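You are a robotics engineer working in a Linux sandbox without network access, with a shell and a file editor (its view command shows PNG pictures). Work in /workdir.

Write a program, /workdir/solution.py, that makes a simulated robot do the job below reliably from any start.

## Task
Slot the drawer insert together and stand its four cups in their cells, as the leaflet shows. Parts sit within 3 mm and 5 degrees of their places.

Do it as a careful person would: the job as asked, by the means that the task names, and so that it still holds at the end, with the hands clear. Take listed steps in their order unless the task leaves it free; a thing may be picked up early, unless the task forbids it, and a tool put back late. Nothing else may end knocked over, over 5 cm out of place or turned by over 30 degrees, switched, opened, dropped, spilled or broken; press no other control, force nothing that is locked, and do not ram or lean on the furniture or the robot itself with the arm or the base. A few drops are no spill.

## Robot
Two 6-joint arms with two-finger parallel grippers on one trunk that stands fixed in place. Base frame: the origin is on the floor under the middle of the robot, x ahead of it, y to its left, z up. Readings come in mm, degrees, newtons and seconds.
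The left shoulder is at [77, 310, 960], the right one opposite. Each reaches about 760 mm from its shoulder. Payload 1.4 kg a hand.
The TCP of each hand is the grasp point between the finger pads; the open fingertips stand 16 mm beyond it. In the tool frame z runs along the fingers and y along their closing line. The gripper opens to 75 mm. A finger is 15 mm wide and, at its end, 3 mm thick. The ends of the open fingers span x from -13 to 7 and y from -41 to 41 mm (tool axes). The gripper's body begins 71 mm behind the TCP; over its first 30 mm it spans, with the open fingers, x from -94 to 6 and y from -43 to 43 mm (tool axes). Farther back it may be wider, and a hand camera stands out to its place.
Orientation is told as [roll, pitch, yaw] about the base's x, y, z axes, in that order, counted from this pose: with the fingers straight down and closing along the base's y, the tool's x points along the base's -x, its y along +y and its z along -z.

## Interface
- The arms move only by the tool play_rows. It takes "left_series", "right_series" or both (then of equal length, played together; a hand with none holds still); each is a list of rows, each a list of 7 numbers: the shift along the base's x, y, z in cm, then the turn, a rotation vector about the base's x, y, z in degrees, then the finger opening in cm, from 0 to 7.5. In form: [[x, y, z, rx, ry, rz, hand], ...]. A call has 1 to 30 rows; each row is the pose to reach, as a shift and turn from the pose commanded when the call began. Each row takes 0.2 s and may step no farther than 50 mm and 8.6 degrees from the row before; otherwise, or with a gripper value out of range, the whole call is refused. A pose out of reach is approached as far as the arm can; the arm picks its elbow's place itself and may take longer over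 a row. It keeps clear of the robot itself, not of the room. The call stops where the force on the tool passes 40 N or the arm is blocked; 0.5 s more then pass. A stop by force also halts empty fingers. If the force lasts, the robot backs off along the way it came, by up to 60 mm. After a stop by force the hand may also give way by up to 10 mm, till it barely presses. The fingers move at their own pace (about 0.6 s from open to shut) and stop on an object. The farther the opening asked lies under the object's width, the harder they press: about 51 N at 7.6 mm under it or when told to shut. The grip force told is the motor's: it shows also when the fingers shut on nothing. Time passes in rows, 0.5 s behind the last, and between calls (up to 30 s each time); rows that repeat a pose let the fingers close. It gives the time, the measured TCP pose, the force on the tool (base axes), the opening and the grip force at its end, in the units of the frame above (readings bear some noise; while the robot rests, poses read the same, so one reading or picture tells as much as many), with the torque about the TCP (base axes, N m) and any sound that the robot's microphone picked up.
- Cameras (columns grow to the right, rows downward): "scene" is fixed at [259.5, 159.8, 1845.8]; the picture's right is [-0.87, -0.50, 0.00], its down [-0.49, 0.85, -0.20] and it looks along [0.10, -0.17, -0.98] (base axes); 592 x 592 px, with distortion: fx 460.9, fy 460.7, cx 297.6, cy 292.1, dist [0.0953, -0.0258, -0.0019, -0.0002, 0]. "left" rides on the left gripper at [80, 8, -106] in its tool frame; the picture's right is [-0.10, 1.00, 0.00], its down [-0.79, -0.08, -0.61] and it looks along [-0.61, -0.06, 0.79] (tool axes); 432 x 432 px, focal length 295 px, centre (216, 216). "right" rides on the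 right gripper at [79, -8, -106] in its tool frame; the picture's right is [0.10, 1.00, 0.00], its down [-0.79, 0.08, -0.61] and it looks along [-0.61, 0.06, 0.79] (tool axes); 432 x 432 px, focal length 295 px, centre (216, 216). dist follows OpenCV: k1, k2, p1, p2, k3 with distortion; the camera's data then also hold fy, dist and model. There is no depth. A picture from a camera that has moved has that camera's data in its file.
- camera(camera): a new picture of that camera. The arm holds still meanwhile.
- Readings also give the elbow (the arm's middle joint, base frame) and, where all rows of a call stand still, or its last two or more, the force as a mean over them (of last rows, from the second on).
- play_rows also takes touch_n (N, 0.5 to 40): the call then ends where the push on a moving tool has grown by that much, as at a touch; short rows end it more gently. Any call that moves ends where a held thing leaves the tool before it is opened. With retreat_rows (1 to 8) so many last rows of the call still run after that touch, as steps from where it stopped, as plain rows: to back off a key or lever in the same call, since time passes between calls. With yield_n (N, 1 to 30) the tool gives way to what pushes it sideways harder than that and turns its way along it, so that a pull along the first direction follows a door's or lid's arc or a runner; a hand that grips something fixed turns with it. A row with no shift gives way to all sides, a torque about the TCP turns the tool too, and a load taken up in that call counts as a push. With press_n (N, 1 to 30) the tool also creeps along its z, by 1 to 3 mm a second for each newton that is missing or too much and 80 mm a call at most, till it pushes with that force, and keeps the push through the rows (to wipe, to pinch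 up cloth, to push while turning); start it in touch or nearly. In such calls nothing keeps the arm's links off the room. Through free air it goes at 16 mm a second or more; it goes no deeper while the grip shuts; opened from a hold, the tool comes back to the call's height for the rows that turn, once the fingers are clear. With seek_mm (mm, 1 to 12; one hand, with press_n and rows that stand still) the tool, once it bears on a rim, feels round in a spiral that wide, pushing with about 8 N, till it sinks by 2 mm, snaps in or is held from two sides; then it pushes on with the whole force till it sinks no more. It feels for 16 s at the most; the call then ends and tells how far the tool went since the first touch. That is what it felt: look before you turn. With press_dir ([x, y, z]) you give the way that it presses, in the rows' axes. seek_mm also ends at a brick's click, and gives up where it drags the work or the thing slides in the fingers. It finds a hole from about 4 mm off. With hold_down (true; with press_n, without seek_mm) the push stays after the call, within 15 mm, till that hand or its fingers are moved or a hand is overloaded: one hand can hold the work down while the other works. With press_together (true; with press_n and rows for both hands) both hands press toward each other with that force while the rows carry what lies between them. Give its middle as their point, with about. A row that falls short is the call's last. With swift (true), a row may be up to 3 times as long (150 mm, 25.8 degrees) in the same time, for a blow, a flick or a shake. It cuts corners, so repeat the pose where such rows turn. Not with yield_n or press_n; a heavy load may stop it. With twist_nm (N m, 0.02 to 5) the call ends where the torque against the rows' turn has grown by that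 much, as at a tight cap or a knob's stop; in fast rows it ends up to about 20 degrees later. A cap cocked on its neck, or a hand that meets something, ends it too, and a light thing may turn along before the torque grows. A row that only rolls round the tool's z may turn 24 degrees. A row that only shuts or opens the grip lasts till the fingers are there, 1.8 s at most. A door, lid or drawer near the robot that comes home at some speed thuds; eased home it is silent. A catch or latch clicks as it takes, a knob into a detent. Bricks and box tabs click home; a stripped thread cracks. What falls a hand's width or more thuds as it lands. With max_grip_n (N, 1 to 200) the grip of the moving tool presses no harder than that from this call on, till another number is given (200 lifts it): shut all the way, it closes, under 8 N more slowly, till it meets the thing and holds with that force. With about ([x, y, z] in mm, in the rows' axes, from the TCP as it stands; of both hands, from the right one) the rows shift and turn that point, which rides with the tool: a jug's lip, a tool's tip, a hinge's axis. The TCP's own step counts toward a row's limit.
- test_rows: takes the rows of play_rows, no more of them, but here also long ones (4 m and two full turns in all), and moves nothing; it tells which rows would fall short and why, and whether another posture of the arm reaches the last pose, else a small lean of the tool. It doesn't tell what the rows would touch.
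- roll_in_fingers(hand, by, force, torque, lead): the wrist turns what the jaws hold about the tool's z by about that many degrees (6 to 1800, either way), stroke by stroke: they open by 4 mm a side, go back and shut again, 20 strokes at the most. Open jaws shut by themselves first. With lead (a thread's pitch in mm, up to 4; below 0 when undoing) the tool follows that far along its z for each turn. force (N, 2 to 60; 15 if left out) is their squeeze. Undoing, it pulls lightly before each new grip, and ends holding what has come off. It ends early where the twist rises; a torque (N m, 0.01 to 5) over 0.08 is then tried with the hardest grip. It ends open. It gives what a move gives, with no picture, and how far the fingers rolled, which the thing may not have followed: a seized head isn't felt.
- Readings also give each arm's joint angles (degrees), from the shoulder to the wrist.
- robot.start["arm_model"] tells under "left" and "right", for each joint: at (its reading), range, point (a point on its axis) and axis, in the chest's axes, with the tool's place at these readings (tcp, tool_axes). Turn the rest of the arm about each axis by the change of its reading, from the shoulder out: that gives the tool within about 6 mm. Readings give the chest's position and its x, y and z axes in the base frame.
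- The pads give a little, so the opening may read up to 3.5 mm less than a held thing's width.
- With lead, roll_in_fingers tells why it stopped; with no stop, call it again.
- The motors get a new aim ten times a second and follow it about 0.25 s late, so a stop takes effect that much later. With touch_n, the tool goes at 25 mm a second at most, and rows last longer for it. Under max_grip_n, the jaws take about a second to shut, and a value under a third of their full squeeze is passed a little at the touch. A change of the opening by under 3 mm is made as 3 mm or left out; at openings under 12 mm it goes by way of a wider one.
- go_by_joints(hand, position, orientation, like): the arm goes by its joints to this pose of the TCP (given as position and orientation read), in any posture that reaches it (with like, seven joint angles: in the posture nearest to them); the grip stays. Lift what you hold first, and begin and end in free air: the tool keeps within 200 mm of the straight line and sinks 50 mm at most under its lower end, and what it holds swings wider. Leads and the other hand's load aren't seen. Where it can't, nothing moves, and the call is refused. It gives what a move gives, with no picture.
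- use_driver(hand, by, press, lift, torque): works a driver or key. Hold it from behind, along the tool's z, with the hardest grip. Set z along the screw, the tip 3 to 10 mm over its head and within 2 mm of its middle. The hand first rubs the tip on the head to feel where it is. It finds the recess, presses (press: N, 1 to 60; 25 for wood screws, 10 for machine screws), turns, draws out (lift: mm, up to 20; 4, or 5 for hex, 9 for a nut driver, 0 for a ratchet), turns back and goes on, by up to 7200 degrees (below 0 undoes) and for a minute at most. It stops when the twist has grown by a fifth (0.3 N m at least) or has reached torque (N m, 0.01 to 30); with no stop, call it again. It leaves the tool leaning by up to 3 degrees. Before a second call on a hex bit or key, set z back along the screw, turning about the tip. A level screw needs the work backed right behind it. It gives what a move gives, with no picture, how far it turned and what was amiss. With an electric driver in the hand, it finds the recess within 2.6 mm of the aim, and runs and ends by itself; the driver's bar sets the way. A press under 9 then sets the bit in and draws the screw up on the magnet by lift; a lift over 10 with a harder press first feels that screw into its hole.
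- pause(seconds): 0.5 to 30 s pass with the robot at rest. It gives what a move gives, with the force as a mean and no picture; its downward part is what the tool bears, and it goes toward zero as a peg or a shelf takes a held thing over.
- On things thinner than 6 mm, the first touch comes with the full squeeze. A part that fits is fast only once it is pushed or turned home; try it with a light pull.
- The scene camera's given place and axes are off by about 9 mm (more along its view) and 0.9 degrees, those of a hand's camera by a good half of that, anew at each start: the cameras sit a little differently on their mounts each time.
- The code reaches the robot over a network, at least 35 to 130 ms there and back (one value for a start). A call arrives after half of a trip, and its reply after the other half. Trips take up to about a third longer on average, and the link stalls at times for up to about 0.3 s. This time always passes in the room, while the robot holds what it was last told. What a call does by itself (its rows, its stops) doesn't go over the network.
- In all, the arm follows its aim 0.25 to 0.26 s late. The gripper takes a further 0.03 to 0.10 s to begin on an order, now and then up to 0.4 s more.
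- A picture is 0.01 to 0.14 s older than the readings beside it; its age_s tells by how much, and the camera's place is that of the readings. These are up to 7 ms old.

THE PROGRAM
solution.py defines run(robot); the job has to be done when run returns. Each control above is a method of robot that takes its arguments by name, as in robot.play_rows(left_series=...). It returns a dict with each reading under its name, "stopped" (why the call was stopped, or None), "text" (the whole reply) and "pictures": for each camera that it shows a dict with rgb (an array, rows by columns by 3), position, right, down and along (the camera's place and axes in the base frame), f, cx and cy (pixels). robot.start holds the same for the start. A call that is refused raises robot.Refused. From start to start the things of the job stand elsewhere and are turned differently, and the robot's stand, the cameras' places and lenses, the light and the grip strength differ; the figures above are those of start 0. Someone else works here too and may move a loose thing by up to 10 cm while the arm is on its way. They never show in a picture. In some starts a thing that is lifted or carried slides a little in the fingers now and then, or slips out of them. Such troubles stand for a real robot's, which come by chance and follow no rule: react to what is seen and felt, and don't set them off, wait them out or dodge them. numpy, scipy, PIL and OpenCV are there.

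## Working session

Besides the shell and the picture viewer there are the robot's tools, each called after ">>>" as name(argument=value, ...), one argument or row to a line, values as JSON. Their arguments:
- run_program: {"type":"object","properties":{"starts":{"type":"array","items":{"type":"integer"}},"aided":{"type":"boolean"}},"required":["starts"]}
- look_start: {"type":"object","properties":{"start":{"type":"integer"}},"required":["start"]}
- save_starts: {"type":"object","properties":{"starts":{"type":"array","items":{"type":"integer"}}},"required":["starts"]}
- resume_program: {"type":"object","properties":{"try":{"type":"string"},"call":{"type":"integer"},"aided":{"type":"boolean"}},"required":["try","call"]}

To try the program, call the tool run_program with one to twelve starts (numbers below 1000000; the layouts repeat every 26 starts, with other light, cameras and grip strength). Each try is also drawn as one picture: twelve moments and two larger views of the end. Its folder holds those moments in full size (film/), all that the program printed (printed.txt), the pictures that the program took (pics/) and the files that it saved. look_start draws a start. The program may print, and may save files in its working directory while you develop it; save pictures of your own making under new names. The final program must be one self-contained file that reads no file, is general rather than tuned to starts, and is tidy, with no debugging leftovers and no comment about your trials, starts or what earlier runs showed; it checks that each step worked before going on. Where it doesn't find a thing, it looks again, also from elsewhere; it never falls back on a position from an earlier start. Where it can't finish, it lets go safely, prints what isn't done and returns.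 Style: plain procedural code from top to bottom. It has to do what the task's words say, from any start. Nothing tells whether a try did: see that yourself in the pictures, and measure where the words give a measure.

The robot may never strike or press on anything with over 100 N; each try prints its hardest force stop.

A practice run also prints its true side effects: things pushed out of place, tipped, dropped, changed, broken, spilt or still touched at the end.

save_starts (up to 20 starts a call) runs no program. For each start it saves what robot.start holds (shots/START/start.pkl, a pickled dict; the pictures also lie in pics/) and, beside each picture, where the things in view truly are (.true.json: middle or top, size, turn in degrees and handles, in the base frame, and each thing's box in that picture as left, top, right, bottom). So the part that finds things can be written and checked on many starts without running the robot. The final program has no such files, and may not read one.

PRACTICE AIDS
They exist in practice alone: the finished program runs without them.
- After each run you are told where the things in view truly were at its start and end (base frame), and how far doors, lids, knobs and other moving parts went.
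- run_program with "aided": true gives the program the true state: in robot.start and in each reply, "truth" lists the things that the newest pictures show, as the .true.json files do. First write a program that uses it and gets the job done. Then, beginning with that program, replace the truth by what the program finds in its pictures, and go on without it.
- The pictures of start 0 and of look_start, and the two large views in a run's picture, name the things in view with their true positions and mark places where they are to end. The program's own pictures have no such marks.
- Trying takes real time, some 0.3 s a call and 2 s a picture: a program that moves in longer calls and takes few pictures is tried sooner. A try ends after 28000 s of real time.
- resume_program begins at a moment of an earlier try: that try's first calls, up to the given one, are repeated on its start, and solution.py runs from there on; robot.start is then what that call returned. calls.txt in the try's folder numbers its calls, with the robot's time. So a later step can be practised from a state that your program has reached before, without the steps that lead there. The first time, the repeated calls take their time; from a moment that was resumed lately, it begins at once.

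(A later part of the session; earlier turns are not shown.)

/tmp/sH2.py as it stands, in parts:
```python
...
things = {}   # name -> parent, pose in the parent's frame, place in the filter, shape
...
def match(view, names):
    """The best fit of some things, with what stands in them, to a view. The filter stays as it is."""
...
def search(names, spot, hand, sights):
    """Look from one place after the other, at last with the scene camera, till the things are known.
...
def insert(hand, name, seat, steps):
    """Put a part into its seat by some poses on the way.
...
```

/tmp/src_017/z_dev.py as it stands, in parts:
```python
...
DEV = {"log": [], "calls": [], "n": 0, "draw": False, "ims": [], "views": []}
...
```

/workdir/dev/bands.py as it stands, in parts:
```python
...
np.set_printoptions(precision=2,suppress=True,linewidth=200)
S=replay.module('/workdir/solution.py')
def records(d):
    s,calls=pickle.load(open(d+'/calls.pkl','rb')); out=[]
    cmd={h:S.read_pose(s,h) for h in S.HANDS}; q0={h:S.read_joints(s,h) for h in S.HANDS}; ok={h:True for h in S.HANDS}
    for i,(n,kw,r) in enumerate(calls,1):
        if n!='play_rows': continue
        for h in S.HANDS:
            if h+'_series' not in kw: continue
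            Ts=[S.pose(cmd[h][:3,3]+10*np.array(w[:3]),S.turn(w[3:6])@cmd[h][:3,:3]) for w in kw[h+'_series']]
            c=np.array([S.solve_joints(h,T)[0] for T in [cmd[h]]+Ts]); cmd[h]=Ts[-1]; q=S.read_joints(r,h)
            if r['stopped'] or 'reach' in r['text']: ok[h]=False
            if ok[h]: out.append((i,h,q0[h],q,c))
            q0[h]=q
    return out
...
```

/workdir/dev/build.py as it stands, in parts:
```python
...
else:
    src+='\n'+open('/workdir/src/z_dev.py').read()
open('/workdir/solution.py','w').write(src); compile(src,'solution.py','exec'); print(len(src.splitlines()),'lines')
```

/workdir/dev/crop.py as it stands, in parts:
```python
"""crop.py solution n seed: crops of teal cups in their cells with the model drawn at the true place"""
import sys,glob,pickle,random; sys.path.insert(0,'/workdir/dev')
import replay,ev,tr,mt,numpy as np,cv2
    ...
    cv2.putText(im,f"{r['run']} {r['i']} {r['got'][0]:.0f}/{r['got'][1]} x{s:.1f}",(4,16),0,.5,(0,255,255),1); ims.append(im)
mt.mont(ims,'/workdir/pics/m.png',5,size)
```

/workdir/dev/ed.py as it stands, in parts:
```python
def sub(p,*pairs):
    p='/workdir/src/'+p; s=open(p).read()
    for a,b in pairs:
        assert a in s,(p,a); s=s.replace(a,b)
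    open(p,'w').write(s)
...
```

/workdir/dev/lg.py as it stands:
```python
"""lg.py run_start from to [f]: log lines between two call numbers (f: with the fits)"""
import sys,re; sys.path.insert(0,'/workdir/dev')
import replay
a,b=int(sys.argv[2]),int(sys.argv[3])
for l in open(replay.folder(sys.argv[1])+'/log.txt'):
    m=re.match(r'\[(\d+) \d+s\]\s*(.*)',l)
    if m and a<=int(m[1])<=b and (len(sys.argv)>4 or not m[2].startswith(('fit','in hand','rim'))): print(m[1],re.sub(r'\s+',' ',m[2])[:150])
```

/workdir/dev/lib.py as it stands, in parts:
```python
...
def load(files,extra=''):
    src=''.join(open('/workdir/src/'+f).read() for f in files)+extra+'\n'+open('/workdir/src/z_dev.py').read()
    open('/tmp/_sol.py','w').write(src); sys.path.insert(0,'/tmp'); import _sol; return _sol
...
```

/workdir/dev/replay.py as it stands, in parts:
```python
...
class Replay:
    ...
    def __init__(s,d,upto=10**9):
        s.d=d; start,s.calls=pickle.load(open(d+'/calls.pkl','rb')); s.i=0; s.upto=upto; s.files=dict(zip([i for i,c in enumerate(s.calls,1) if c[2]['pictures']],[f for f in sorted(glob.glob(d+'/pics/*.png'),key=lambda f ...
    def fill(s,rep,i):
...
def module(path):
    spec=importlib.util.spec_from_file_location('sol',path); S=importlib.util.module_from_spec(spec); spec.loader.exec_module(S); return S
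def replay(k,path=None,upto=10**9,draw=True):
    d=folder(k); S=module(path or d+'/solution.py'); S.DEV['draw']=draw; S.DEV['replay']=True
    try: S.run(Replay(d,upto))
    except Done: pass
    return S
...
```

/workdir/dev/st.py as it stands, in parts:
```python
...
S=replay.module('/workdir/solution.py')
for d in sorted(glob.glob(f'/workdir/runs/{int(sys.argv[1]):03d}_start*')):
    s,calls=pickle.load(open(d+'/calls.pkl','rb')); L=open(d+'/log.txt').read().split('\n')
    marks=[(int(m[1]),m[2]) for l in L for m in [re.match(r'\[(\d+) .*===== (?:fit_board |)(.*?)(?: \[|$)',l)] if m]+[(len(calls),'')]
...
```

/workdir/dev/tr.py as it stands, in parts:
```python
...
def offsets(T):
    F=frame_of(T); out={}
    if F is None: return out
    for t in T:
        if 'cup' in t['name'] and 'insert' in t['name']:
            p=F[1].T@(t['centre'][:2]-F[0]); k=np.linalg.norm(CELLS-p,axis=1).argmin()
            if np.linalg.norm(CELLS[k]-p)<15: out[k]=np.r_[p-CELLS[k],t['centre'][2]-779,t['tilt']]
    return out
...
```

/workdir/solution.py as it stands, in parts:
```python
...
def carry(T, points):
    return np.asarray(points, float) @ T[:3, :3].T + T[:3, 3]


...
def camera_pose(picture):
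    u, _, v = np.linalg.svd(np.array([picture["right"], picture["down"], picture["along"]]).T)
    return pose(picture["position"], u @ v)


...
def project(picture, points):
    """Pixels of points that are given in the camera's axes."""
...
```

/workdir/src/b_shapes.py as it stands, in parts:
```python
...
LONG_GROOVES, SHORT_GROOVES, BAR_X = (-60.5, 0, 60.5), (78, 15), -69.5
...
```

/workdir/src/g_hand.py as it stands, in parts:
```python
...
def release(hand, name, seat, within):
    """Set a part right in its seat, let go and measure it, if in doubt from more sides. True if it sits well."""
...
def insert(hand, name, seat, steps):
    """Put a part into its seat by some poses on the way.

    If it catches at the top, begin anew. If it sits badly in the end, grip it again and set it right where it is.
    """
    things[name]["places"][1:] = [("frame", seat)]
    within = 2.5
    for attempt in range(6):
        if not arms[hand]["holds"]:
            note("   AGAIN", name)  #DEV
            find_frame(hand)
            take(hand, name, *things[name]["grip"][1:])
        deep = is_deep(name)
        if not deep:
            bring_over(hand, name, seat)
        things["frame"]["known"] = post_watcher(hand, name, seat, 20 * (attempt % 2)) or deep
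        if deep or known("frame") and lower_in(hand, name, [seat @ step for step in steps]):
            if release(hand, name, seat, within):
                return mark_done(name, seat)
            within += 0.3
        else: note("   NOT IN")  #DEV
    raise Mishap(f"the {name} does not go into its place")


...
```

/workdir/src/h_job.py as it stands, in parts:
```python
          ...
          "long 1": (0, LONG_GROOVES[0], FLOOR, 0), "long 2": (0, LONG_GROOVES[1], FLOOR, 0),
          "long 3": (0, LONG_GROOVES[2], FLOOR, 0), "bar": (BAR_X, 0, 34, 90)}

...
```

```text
truly, at the end (base frame, mm): insert frame middle [482.0, -92.0, 768.0], turned -90.0 degrees; short divider middle [498.0, -92.0, 771.0], turned -90.0 degrees; short divider middle [560.0, -92.0, 771.0], turned -90.0 degrees; long divider middle [483.0, -32.0, 771.0], turned 0.0 degrees; long divider middle [482.0, -92.0, 771.0], turned 0.0 degrees; long divider middle [482.0, -152.0, 771.0], turned 0.0 degrees; walnut rest bar middle [413.0, -92.0, 789.0], turned 90.0 degrees; teal insert cup middle [593.0, -1.0, 779.0], turned 180.0 degrees; white insert cup middle [591.0, -123.0, 779.0], turned 90.0 degrees; white insert cup middle [528.0, -62.0, 779.0], turned 90.0 degrees; teal insert cup middle [529.0, -183.0, 779.0], turned 0.0 degrees; brown mailer left front ear middle [397.0, -578.0, 741.0], turned to -0.0 degrees (shut 90.0, open 0.0); brown mailer left inner wall middle [490.0, -498.0, 741.0], turned to 0.0 degrees (shut 90.0, open 0.0); brown mailer left wall top middle [490.0, -533.0, 741.0], turned to 0.0 degrees (shut 90.0, open 0.0); brown mailer left outer wall middle [490.0, -569.0, 741.0], turned to 0.0 degrees (shut 90.0, open 0.0); brown mailer front wall middle [396.0,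 -700.0, 741.0], turned to 0.0 degrees (shut 90.0, open 0.0)
truly, parts that move: brown mailer left inner wall turns from 90 (shut) to 0 (open) degrees: 0 at the start, 0 to 0 on the way, 0 at the end; brown mailer left wall top turns from 90 (shut) to 0 (open) degrees: 0 at the start, 0 to 0 on the way, 0 at the end; brown mailer left front ear turns from 90 (shut) to 0 (open) degrees: -0 at the start, -0 to -0 on the way, -0 at the end; brown mailer left outer wall turns from 90 (shut) to 0 (open) degrees: 0 at the start, 0 to 0 on the way, 0 at the end; brown mailer left back ear turns from 90 (shut) to 0 (open) degrees: 0 at the start, 0 to 0 on the way, 0 at the end; brown mailer front wall turns from 90 (shut) to 0 (open) degrees: 0 at the start, 0 to 0 on the way, 0 at the end; brown mailer left lid wing turns from 90 (shut) to 0 (open) degrees: 0 at the start, 0 to 0 on the way, 0 at the end
All dividers, the bar and the cups are in their places.

start 199: the program ran to its end; ended at 864 s after 573 calls; force stops 0; side effects: none; picture: runs/018_start199/film.png
truly, at the start (base frame, mm): insert frame middle [530.0, -74.0, 768.0], turned -91.0 degrees; short divider middle [525.0, 179.0, 765.0], turned 0.0 degrees; short divider middle [525.0, 111.0, 765.0], turned 0.0 degrees; long divider middle [525.0, 213.0, 765.0], turned 0.0 degrees; long divider middle [525.0, 145.0, 765.0], turned 0.0 degrees; long divider middle [525.0, 77.0, 765.0], turned 0.0 degrees; walnut rest bar middle [525.0, -260.0, 757.0], turned 0.0 degrees; teal insert cup middle [691.0, -402.0, 773.0], turned 120.0 degrees; white insert cup middle [407.0, -323.0, 773.0], turned -90.0 degrees; white insert cup middle [660.0, -315.0, 773.0], turned -114.0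 degrees; teal insert cup middle [550.0, -339.0, 773.0], turned -91.0 degrees; brown mailer left inner wall middle [490.0, -498.0, 741.0], turned to 0.0 degrees (shut 90.0, open 0.0); brown mailer left wall top middle [490.0, -533.0, 741.0], turned to 0.0 degrees (shut 90.0, open 0.0)
truly, at the end (base frame, mm): insert frame middle [508.0, -93.0, 768.0], turned -90.0 degrees; short divider middle [523.0, -93.0, 771.0], turned -90.0 degrees; short divider middle [586.0, -93.0, 771.0], turned -90.0 degrees; long divider middle [509.0, -32.0, 771.0], turned 0.0 degrees; long divider middle [508.0, -93.0, 771.0], turned 0.0 degrees; long divider middle [508.0, -153.0, 771.0], turned 0.0 degrees; walnut rest bar middle [439.0, -92.0, 789.0], turned 90.0 degrees; teal insert cup middle [555.0, -183.0, 779.0], turned 90.0 degrees; white insert cup middle [617.0, -123.0, 779.0], turned -90.0 degrees; white insert cup middle [555.0, -62.0, 779.0], turned -90.0 degrees; teal insert cup middle [618.0, -3.0, 779.0], turned -90.0 degrees; brown mailer left front ear middle [397.0, -578.0, 741.0], turned to -0.0 degrees (shut 90.0, open 0.0); brown mailer left inner wall middle [490.0, -498.0, 741.0], turned to 0.0 degrees (shut 90.0, open 0.0); brown mailer left wall top middle [490.0, -533.0, 741.0], turned to 0.0 degrees (shut 90.0, open 0.0); brown mailer left outer wall middle [490.0, -569.0, 741.0], turned to 0.0 degrees (shut 90.0, open 0.0); brown mailer front wall middle [396.0, -700.0, 741.0], turned to 0.0 degrees (shut 90.0, open 0.0)
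truly, parts that move: brown mailer left inner wall turns from 90 (shut) to 0 (open) degrees: 0 at the start, 0 to 0 on the way, 0 at the end; brown mailer left wall top turns from 90 (shut) to 0 (open) degrees: 0 at the start, 0 to 0 on the way, 0 at the end; brown mailer left front ear turns from 90 (shut) to 0 (open) degrees: -0 at the start, -0 to -0 on the way, -0 at the end; brown mailer left back ear turns from 90 (shut) to 0 (open) degrees: 0 at the start, 0 to 0 on the way, 0 at the end; brown mailer left outer wall turns from 90 (shut) to 0 (open) degrees: 0 at the start, 0 to 0 on the way, 0 at the end; brown mailer front wall turns from 90 (shut) to 0 (open) degrees: 0 at the start, 0 to 0 on the way, 0 at the end; brown mailer left lid wing turns from 90 (shut) to 0 (open) degrees: 0 at the start, 0 to 0 on the way, 0 at the end; brown mailer back wall turns from 90 (shut) to 0 (open) degrees: -0 at the start, -0 to -0 on the way, -0 at the end
All dividers, the bar and the cups are in their places.

start 204: the program ran to its end; ended at 906 s after 576 calls; force stops 0; side effects: none; picture: runs/018_start204/film.png
truly, at the start (base frame, mm): insert frame middle [507.0, -39.0, 768.0], turned -85.0 degrees; short divider middle [525.0, 229.0, 765.0], turned 0.0 degrees; short divider middle [525.0, 161.0, 765.0], turned 0.0 degrees; long divider middle [525.0, 263.0, 765.0], turned 0.0 degrees; long divider middle [525.0, 195.0, 765.0], turned 0.0 degrees; long divider middle [525.0, 127.0, 765.0], turned 0.0 degrees; walnut rest bar middle [525.0, -210.0, 757.0], turned 0.0 degrees; teal insert cup middle [371.0, -436.0, 773.0], turned -35.0 degrees; white insert cup middle [420.0, -332.0, 773.0], turned -72.0 degrees; white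 insert cup middle [533.0, -375.0, 773.0], turned -155.0 degrees; teal insert cup middle [780.0, -234.0, 773.0], turned -22.0 degrees; brown mailer left front ear middle [397.0, -528.0, 741.0], turned to -0.0 degrees (shut 90.0, open 0.0); brown mailer front wall middle [396.0, -650.0, 741.0], turned to 0.0 degrees (shut 90.0, open 0.0); brown mailer left wall top middle [490.0, -483.0, 741.0], turned to 0.0 degrees (shut 90.0, open 0.0); brown mailer left outer wall middle [490.0, -519.0, 741.0], turned to 0.0 degrees (shut 90.0, open 0.0); brown mailer left inner wall middle [490.0, -448.0, 741.0], turned to 0.0 degrees (shut 90.0, open 0.0)
truly, at the end (base frame, mm): insert frame middle [481.0, -43.0, 768.0], turned -90.0 degrees; short divider middle [496.0, -43.0, 771.0], turned -90.0 degrees; short divider middle [559.0, -43.0, 771.0], turned -90.0 degrees; long divider middle [481.0, 18.0, 771.0], turned 0.0 degrees; long divider middle [481.0, -43.0, 771.0], turned 0.0 degrees; long divider middle [481.0, -103.0, 771.0], turned 0.0 degrees; walnut rest bar middle [411.0, -42.0, 789.0], turned 90.0 degrees; teal insert cup middle [591.0, 47.0, 779.0], turned 0.0 degrees; white insert cup middle [590.0, -73.0, 779.0], turned -90.0 degrees; white insert cup middle [527.0, -13.0, 779.0], turned -180.0 degrees; teal insert cup middle [527.0, -134.0, 779.0], turned 0.0 degrees; brown mailer left front ear middle [397.0, -528.0, 741.0], turned to -0.0 degrees (shut 90.0, open 0.0); brown mailer left inner wall middle [490.0, -448.0, 741.0], turned to 0.0 degrees (shut 90.0, open 0.0); brown mailer left wall top middle [490.0, -483.0, 741.0], turned to 0.0 degrees (shut 90.0, open 0.0); brown mailer left outer wall middle [490.0, -519.0, 741.0], turned to 0.0 degrees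 (shut 90.0, open 0.0); brown mailer front wall middle [396.0, -650.0, 741.0], turned to 0.0 degrees (shut 90.0, open 0.0)
truly, parts that move: brown mailer left front ear turns from 90 (shut) to 0 (open) degrees: -0 at the start, -0 to -0 on the way, -0 at the end; brown mailer front wall turns from 90 (shut) to 0 (open) degrees: 0 at the start, 0 to 0 on the way, 0 at the end; brown mailer left wall top turns from 90 (shut) to 0 (open) degrees: 0 at the start, 0 to 0 on the way, 0 at the end; brown mailer left outer wall turns from 90 (shut) to 0 (open) degrees: 0 at the start, 0 to 0 on the way, 0 at the end; brown mailer left inner wall turns from 90 (shut) to 0 (open) degrees: 0 at the start, 0 to 0 on the way, 0 at the end; brown mailer left back ear turns from 90 (shut) to 0 (open) degrees: 0 at the start, 0 to 0 on the way, 0 at the end; brown mailer left lid wing turns from 90 (shut) to 0 (open) degrees: 0 at the start, 0 to 0 on the way, 0 at the end
All dividers, the bar and the cups are in their places.
```

```bash
cd /workdir; cat > dev/evs.py <<'E'
"""evs.py run: the notable events of each try, and the true cup offsets before the push and at the end"""
import sys,glob,re,pickle,numpy as np; sys.path.insert(0,'/workdir/dev'); import tr
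for d in sorted(glob.glob(f'/workdir/runs/{int(sys.argv[1]):03d}_start*')):
    s,calls=pickle.load(open(d+'/calls.pkl','rb')); L=open(d+'/log.txt').read().split('\n'); ev=[]; offs={}; cur=''
    for l in L:
        m=re.search(r'===== (fit_board )?(\w+( cup)? \d|bar)',l)
        if m and 'stand' not in l: cur=m[2].replace(' ','')
        n=l[1:].split(' ')[0]
        if 'ROCK' in l: ev.append(f"{n}:{cur} rock->{re.search(r'high (.*?) ',l)[1]}")
        elif 'NOT IN' in l or 'AGAIN' in l or 'MISHAP' in l or 'DROPPED' in l or 'Traceback' in l or 'STOPPED' in l: ev.append(f"{n}:{cur} "+re.sub(r'\s+',' ',l.split('] ',1)[-1]).strip()[:90])
        m=re.match(r'\[(\d+) .*TRUTH (before push|end)',l)
        if m and calls[int(m[1])-1][2].get('truth'): offs[m[2]]=' '.join('%.1f'%np.linalg.norm(o[:2]) for k,o in sorted(tr.offsets(tr.things(calls[int(m[1])-1][2])).items()))
    print(d.split('_')[-1],'missed',sum('MISSED' in l for l in L),offs,L[-2]); [print('     ',e) for e in ev]
E
python3 dev/evs.py 18
```

```text
start184 missed 2 {'before push': '1.4 0.5 0.3 0.7', 'end': '1.5 0.9 0.3 1.1'} cpu 129
      155:long1 rock->-3.1
start185 missed 2 {'before push': '0.1 0.1 0.7 0.7', 'end': '1.0 0.6 1.3 1.0'} cpu 130
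start186 missed 2 {'before push': '0.6 0.6 0.9 0.6', 'end': '0.8 0.6 0.5 1.7'} cpu 129
start187 missed 1 {'before push': '1.5 0.7 0.6 1.4', 'end': '1.5 0.7 0.5 1.5'} cpu 122
      292:tealcup1 MISHAP the teal cup 1 is not where it was
start188 missed 2 {'before push': '0.8 1.2 0.4 0.9', 'end': '1.3 0.9 1.1 1.2'} cpu 126
start189 missed 1 {'before push': '1.1 0.7 0.2 0.3', 'end': '0.4 0.4 0.2 0.1'} cpu 124
      315:tealcup2 MISHAP the teal cup 2 is not where it was
start190 missed 0 {'before push': '0.4 0.7 1.2 0.3', 'end': '1.3 0.4 0.6 0.7'} cpu 122
start191 missed 2 {'before push': '2.1 2.0 1.1 1.0', 'end': '1.7 2.6 0.7 0.7'} cpu 132
start193 missed 5 {'before push': '0.6 0.8 0.6 0.6', 'end': '0.0 0.1 1.1 1.6'} cpu 149
      17:shift_frame4 MISHAP the frame has moved
      356:bar rock->8.3
      356:bar NOT IN
start194 missed 1 {'before push': '0.5 0.8 0.7 0.3', 'end': '1.2 1.0 0.8 0.4'} cpu 126
      171:long1 rock->-2.3
start199 missed 2 {'before push': '1.6 0.7 0.6 1.1', 'end': '0.9 0.6 0.7 0.8'} cpu 129
      206:long2 rock->-2.1
      258:long3 rock->-2.5
start204 missed 2 {'before push': '0.7 0.7 0.5 0.5', 'end': '1.0 0.5 0.7 0.6'} cpu 135
      331:tealcup1 rock->-2.0
```

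```bash
cd /workdir; grep -E "centre|SEAT (teal|white)|END|tilt" runs/018_start191/log.txt | cut -c1-130; python3 dev/tr.py 18 | grep -A4 191; python3 - <<'E'
import glob,re,numpy as np
np.set_printoptions(precision=2,suppress=True)
B={}; D=[]
for d in sorted(glob.glob('runs/018_start*')):
    seat={}
    for l in open(d+'/log.txt'):
        m=re.search(r'SEAT (\w+)(.*?) \[(.*?)\] \[(.*?)\] (\w+)',l)
        if m: v=np.array((m[3]+' '+m[4]).split(),float); B.setdefault(m[1],[]).append(v); seat[m[1]+m[2]]=v
        m=re.search(r'END (.*?) \[(.*?)\] \[(.*?)\]',l)
        if m: D.append(np.array(m[3].split(),float)[:2]-seat[m[1]][:2])
for k,v in B.items():
    v=np.array(v); print(k,len(v),'mean',v.mean(0),'sd',v.std(0),'norm max',np.sort(np.linalg.norm(v[:,:2],axis=1))[-4:])
D=np.array(D); print(D.mean(0),D.std(0),np.abs(D).max(0))
E
python3 dev/lg.py 18_193 335 362 | cut -c1-150;  python3 dev/lg.py 18_187 285 300 f| cut -c1-150; python3 dev/lg.py 18_189 300 322 f| cut -c1-150
```

```text
[345 498s]    centre [-1.51 -1.18  2.03]
[350 503s]    centre [1.17 0.41 4.53]
[355 508s]    centre [1.77 0.79 4.75]
[360 513s]    centre [-2.36 -1.08  0.63]
[360 513s]    tilt [-0.15  0.35  0.01] tool [-0.  1.]
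[367 521s]    SEAT white cup 1 [-2.09 -0.91  0.01] [-0.02 -0.01  0.02] True
[412 596s]    centre [-1.26 -2.04  4.98]
[417 600s]    centre [-0.77  1.6   5.27]
[422 605s]    centre [-1.16  0.11  5.08]
[427 610s]    centre [0.36 1.17 6.08]
[427 610s]    tilt [ 0.22 -0.01  0.08] tool [-0.  1.]
[434 618s]    SEAT teal cup 1 [ 0.07  1.18 -0.18] [ 0.04 -0.02 -0.04] True
[482 693s]    centre [-2.61 -1.79  0.05]
[487 698s]    centre [-1.41 -0.26  3.48]
[490 706s]    centre [-0.97 -0.77  3.43]
[495 712s]    centre [-0.75 -0.81  3.43]
[495 712s]    tilt [-0.12  0.13  0.09] tool [-0.  1.]
[502 719s]    SEAT white cup 2 [-0.45 -0.5   0.03] [-0.05  0.01  0.25] True
[548 784s]    centre [-0.23 -0.03  3.06]
[548 784s]    tilt [-0.02 -0.25 -0.07] tool [0. 1.]
[555 792s]    SEAT teal cup 2 [-0.08 -0.19 -0.09] [ 0.03 -0.   -0.15] True
[581 851s] END teal cup 1 [109.5   90.75] [ 0.39  0.96 -0.2 ]
[581 851s] END teal cup 2 [ 46.5  -90.75] [ 0.26 -0.63 -0.21]
[581 851s] END white cup 1 [109.5  -30.25] [-2.09 -1.01  0.2 ]
[581 851s] END white cup 2 [46.5  30.25] [-0.47 -0.71  0.2 ]
## start191
0 vis  [0.36 1.17 6.08] held [-0.9  1.9  7.   0. ] open [-0.9  1.9] risen [-0.9  1.9] seat [0.1 1.2] pre [-0.9  1.9] end [-0.2  1.7]
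1 vis  [-2.36 -1.08 0.63] held [-2.  -0.1  1.   1. ] open [-2.  -0.1] risen [-2.  -0.1] seat [-2.1 -0.9] pre [-2.  -0.1] end [-2.6 -0.3]
2 vis  [-0.75 -0.81 3.43] held [-1.  -0.5  4.   0. ] open [-1.  -0.5] risen [-1.  -0.5] seat [-0.5 -0.5] pre [-1.  -0.5] end [-0.4 -0.6]
3 vis  [-0.23 -0.03 3.06] held [-0.1  0.5  3.   0. ] open [0.9 0.5] risen [0.9 0.5] seat [-0.1 -0.2] pre [0.9 0.5] end [ 0.2 -0.6]
short 24 mean [ 0.25 -0.41 -0.07  0.38 -0.03  0.06] sd [0.2  0.35 0.2  0.11 0.09 0.05] norm max [0.94 0.96 1.   1.21]
long 36 mean [ 0.06 -0.03  0.09  0.26 -0.01  0.01] sd [0.3  0.13 0.14 0.11 0.05 0.04] norm max [0.51 0.6  0.66 0.7 ]
bar 12 mean [-0.37  0.18 -2.08 -0.69 -0.   -0.14] sd [0.28 0.22 0.31 0.21 0.11 0.11] norm max [0.56 0.69 0.81 0.85]
teal 24 mean [ 0.14  0.32 -0.07  0.05  0.   -0.06] sd [0.65 0.4  0.07 0.07 0.02 0.1 ] norm max [1.18 1.28 1.4  1.55]
white 24 mean [ 0.07  0.17 -0.03 -0.04  0.    0.08] sd [0.64 0.62 0.07 0.05 0.02 0.1 ] norm max [1.14 1.18 1.31 2.28]
[ 0.01 -0.17] [0.38 0.41] [1.   1.42]
336 hover [ 0.12 -0.35 0.35 -0.01 0.3 0.11] True
341 hover [-0.4 0.61 -2.36 -0.18 0.19 -0.09] True
344 step [ 0.54 0.37 3.6 -0.3 -0.36 0.06] high 4.4 F [-0.7 0.9 2.8]
347 step [-2.83 2.53 -3.31 0.4 0.5 -0.6 ] high -2.3 F [-8.6 -4.1 -0.6]
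350 step [-0.84 2.26 -1.12 0.32 0.73 0.06] high 0.4 F [ 8.8 2.2 -0.6]
353 step [ 0.87 2.03 8.02 0.44 -0.1 0.03] high 8.2 F [3.3 1.3 6.4]
356 ROCK [ 0.96 1.1 8.08 0.24 -0.12 -0.45] high 8.3 F [5.3 0.8 9.4]
356 NOT IN
358 view left -40 60 338.50
285 fit left u1.7 frame:335/397 bar:58/65
285 SEAT bar [-0.33 0.13 -1.97] [-0.57 0.06 0.01] True
285 ===== stand_cup 1
285 ===== teal cup 1 [ 386.1 -215.4] [109.5 90.75]
285 view right 14.54 35 250
287 fit right u1.7 tealcup1:33/46 whitecup1:21/26
287 plan 1 2.2 2.2 left 3 0 40 None
287 parks right -188.12
290 fit left u0.6 tealcup1:17/17
292 fit left u0.6 tealcup1:2/33
292 fit left u0.4 tealcup1:2/33
292 MISSED ['teal cup 1'] -> ['teal cup 1']
292 MISHAP the teal cup 1 is not where it was
292 ===== stand_cup 1
292 view right -15 34 420
292 parks left -122.04
295 fit right u1.1 frame:183/273
295 rim teal 0.40 376 -306
295 fit right u0.5 tealcup1:28/39
295 ===== teal cup 1 [ 375.21 -308.31] [109.5 90.75]
295 view right -16.51 35 250
297 fit right u1.8 tealcup1:37/46
297 plan 2 9.7 5.1 right 3 0 20 [ 380. -221.7]
299 fit right u1.1 tealcup1:28/37
300 fit left u0.6 frame:276/313 bar:42/47
301 fit right u0.7 frame:139/179 bar:6/13
301 fit right u0.4 frame:137/177
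301 in hand [ 0.61 -0.23 -0.24 -1.22 -0.5 0.2 ]
301 step [ 0.32 1.55 -2.95 0.18 0.36 0.2 ] high -2.2 F [ 4.7 6. -0.8]
303 fit left u0.6 frame:276/313 bar:43/48
304 fit right u1.3 frame:138/178 bar:6/13
304 fit right u1.1 frame:138/178
304 in hand [ 0.55 -0.2 -0.22 -1.24 -0.47 0.15]
304 step [0.56 1.4 1.76 0.15 0.24 0.17] high 2.2 F [ 3.7 4.4 -1. ]
308 fit left u1.7 frame:361/410 bar:59/66
308 SEAT bar [-0.68 0.12 -2.23] [-0.6 0.03 -0.03] True
308 ===== stand_cup 1
308 ===== teal cup 2 [ 365.39 -259.08] [109.5 90.75]
308 view right 7.63 35 250
310 fit right u0.7 tealcup2:35/45
310 plan 1 5.7 5.7 left 2 0 45 None
310 parks right -155.88
313 fit left u1.3 tealcup2:24/24
315 fit left u0.5 tealcup2:2/32
315 fit left u0.3 tealcup2:2/32
315 MISSED ['teal cup 2'] -> ['teal cup 2']
315 MISHAP the teal cup 2 is not where it was
315 ===== stand_cup 1
315 view right 0 34 420
315 parks left -123.44
319 fit right u1.0 frame:223/299
319 rim teal 0.74 434 -193
319 fit right u0.3 tealcup2:31/41
319 ===== teal cup 2 [ 434.42 -193.68] [109.5 90.75]
319 view right 15.85 35 250
321 fit right u1.0 tealcup2:38/46 whitecup1:36/39
321 plan 1 4.6 4.6 left 2 0 45 None
321 parks right -156.04
```

View /workdir/runs/018_start193/film.png

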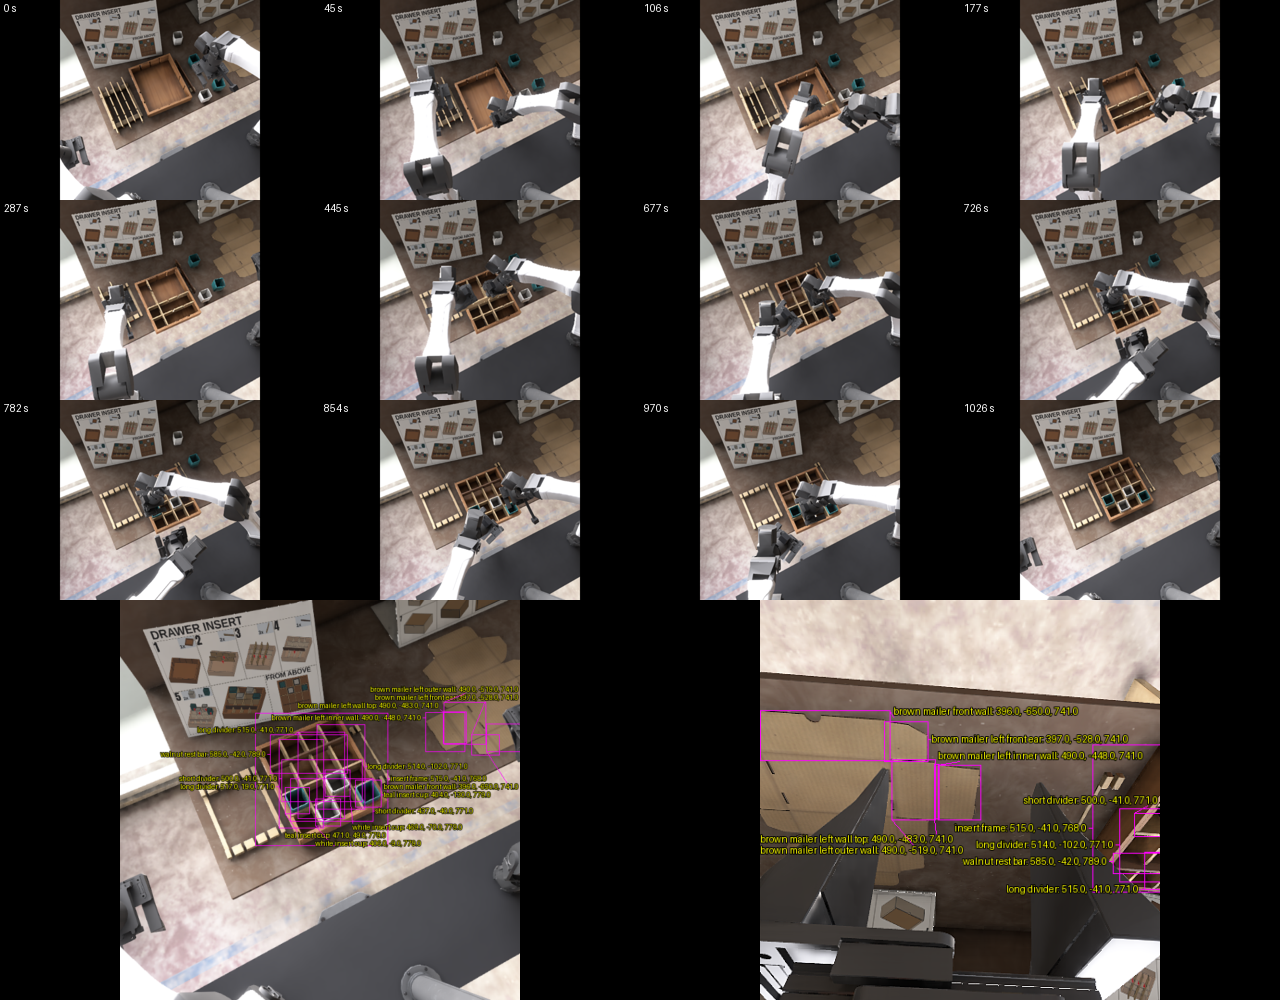

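View /workdir/start0/pics/000_scene.png

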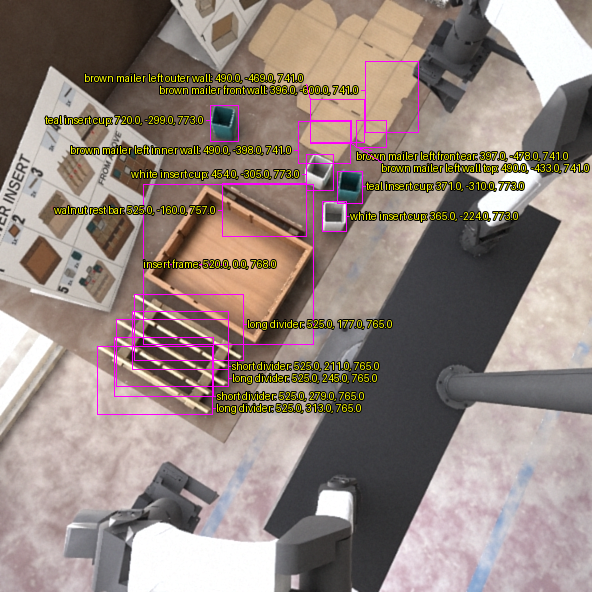

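```bash
cd /workdir; cat > dev/leaf.py <<'E'
import sys,glob,pickle,json; sys.path.insert(0,'/workdir/dev')
import replay,mt,numpy as np,cv2
S=replay.module('/workdir/solution.py'); ims=[]
for k in range(26):
    st=pickle.load(open(f'shots/{k}/start.pkl','rb')); p=st['pictures']['scene']; C=S.inv(S.camera_pose(p))
    T=json.load(open(glob.glob(f'shots/{k}/pics/*scene*.true.json')[0])); T=T['things'] if isinstance(T,dict) else T
    bars=[t for t in T if 'rest bar' in t['name']]; y=(bars[0]['centre'][1]+160) if bars else 0
    u,v=np.meshgrid(np.linspace(330,-130,370),np.linspace(260,0,210))
    P=np.stack([735+v*.62,y+u,740+v*.78],-1); px=S.project(p,S.carry(C,P)).astype(np.float32)
    im=cv2.remap(p['rgb'][...,::-1].copy(),px,None,cv2.INTER_CUBIC); cv2.putText(im,str(k),(4,16),0,.6,(0,0,255),2); ims.append(im)
ims+=[ims[0]*0]*4
cv2.imwrite('pics/m.png',np.vstack([np.hstack(ims[i:i+5]) for i in range(0,30,5)]))
E
python3 dev/leaf.py
```

```text
(no output)
```

View /workdir/pics/m.png

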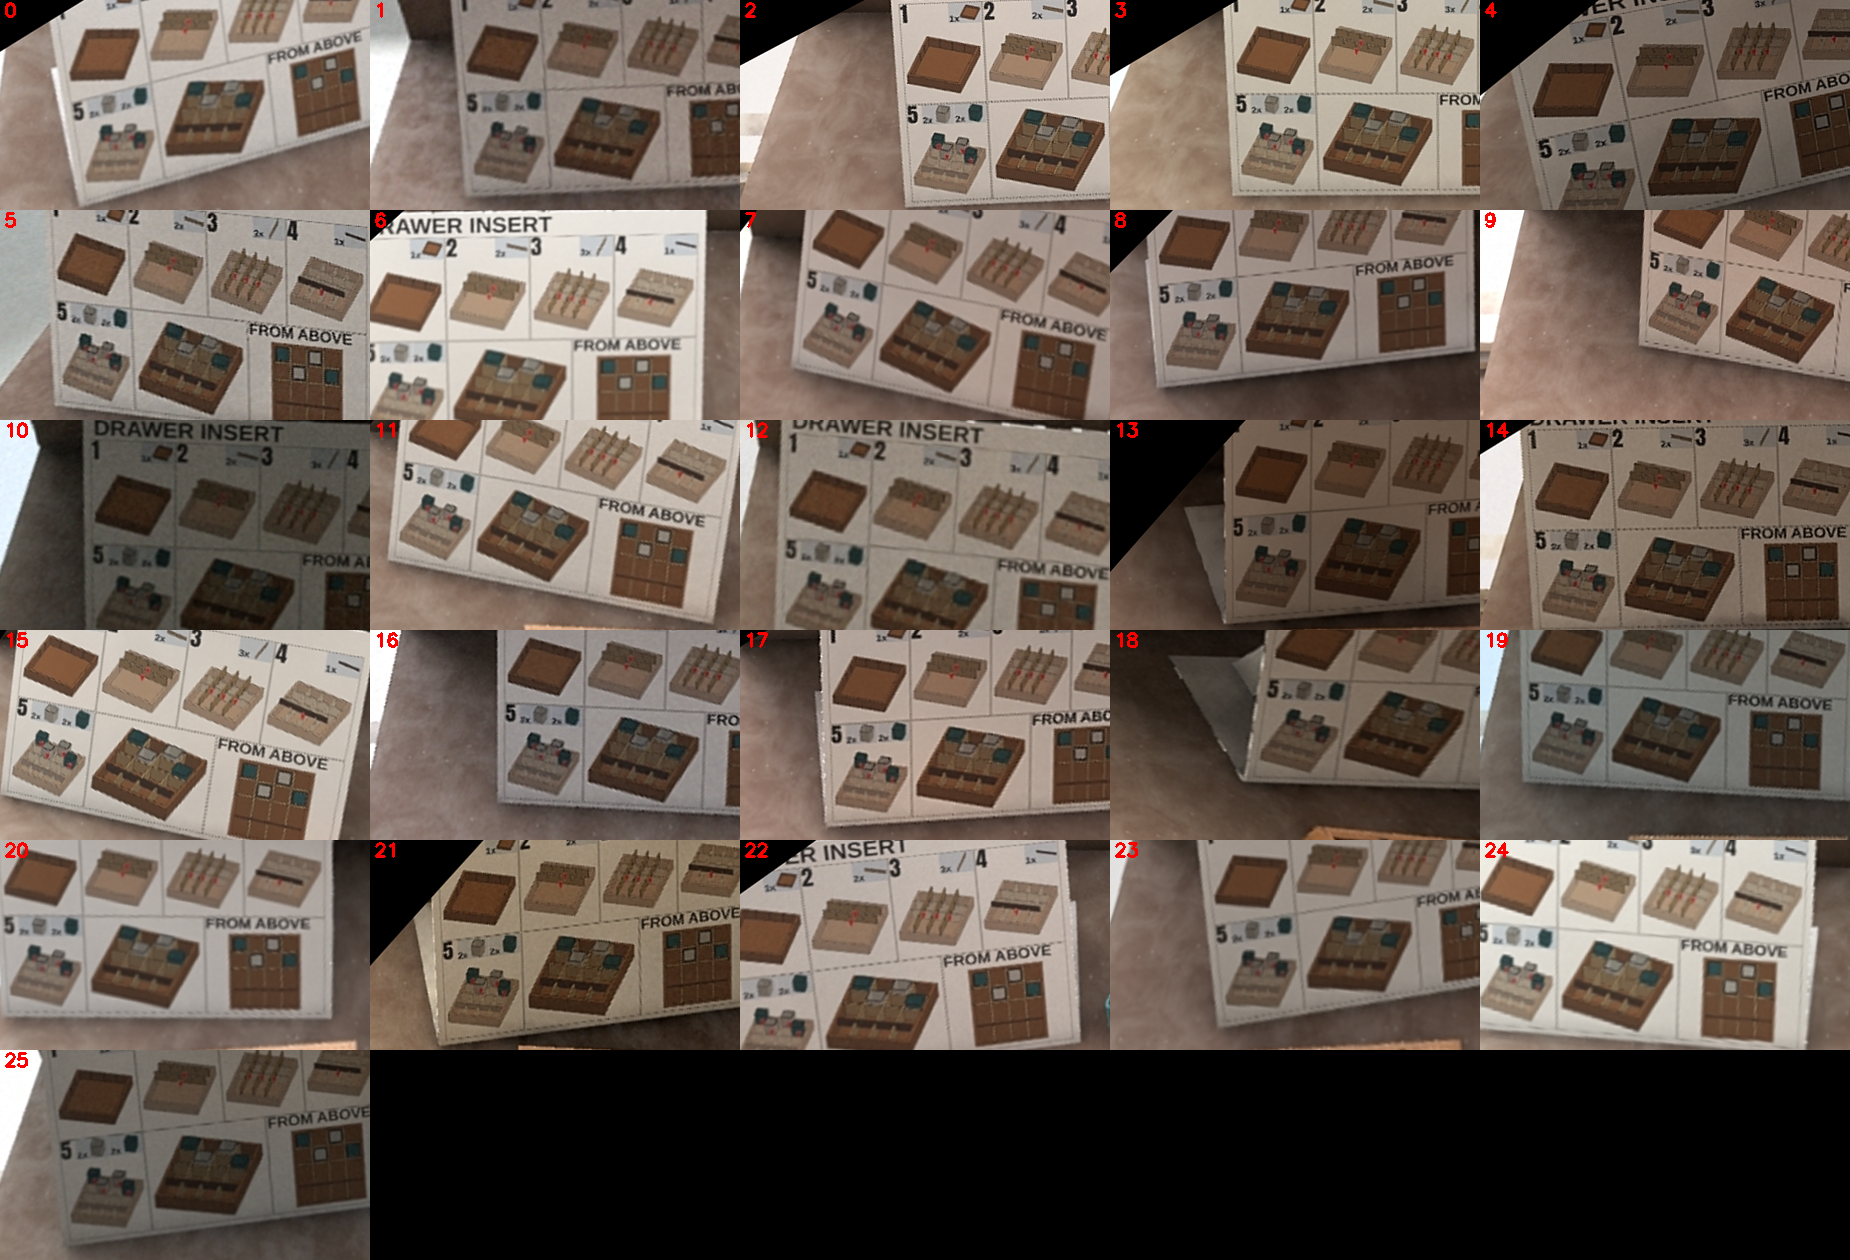

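```bash
cd /workdir; python3 - <<'E'
import sys; sys.path.insert(0,'dev')
from ed import *
sub('h_job.py',('"bar": (BAR_X, 0, 34, 90)','"bar": (BAR_X, 0, 32, 90)'))
sub('g_hand.py',('    within = 2.5\n','    within = 2.0\n'),
 ('            if release(hand, name, seat, within):\n','            if FORCE and attempt == 0: release(hand, name, seat, 99); continue  #DEV\n            if release(hand, name, seat, within):\n'))
sub('z_dev.py',('DEV = {','FORCE = True\nDEV = {'))
E
python3 dev/build.py
```

```text
1795 lines
```

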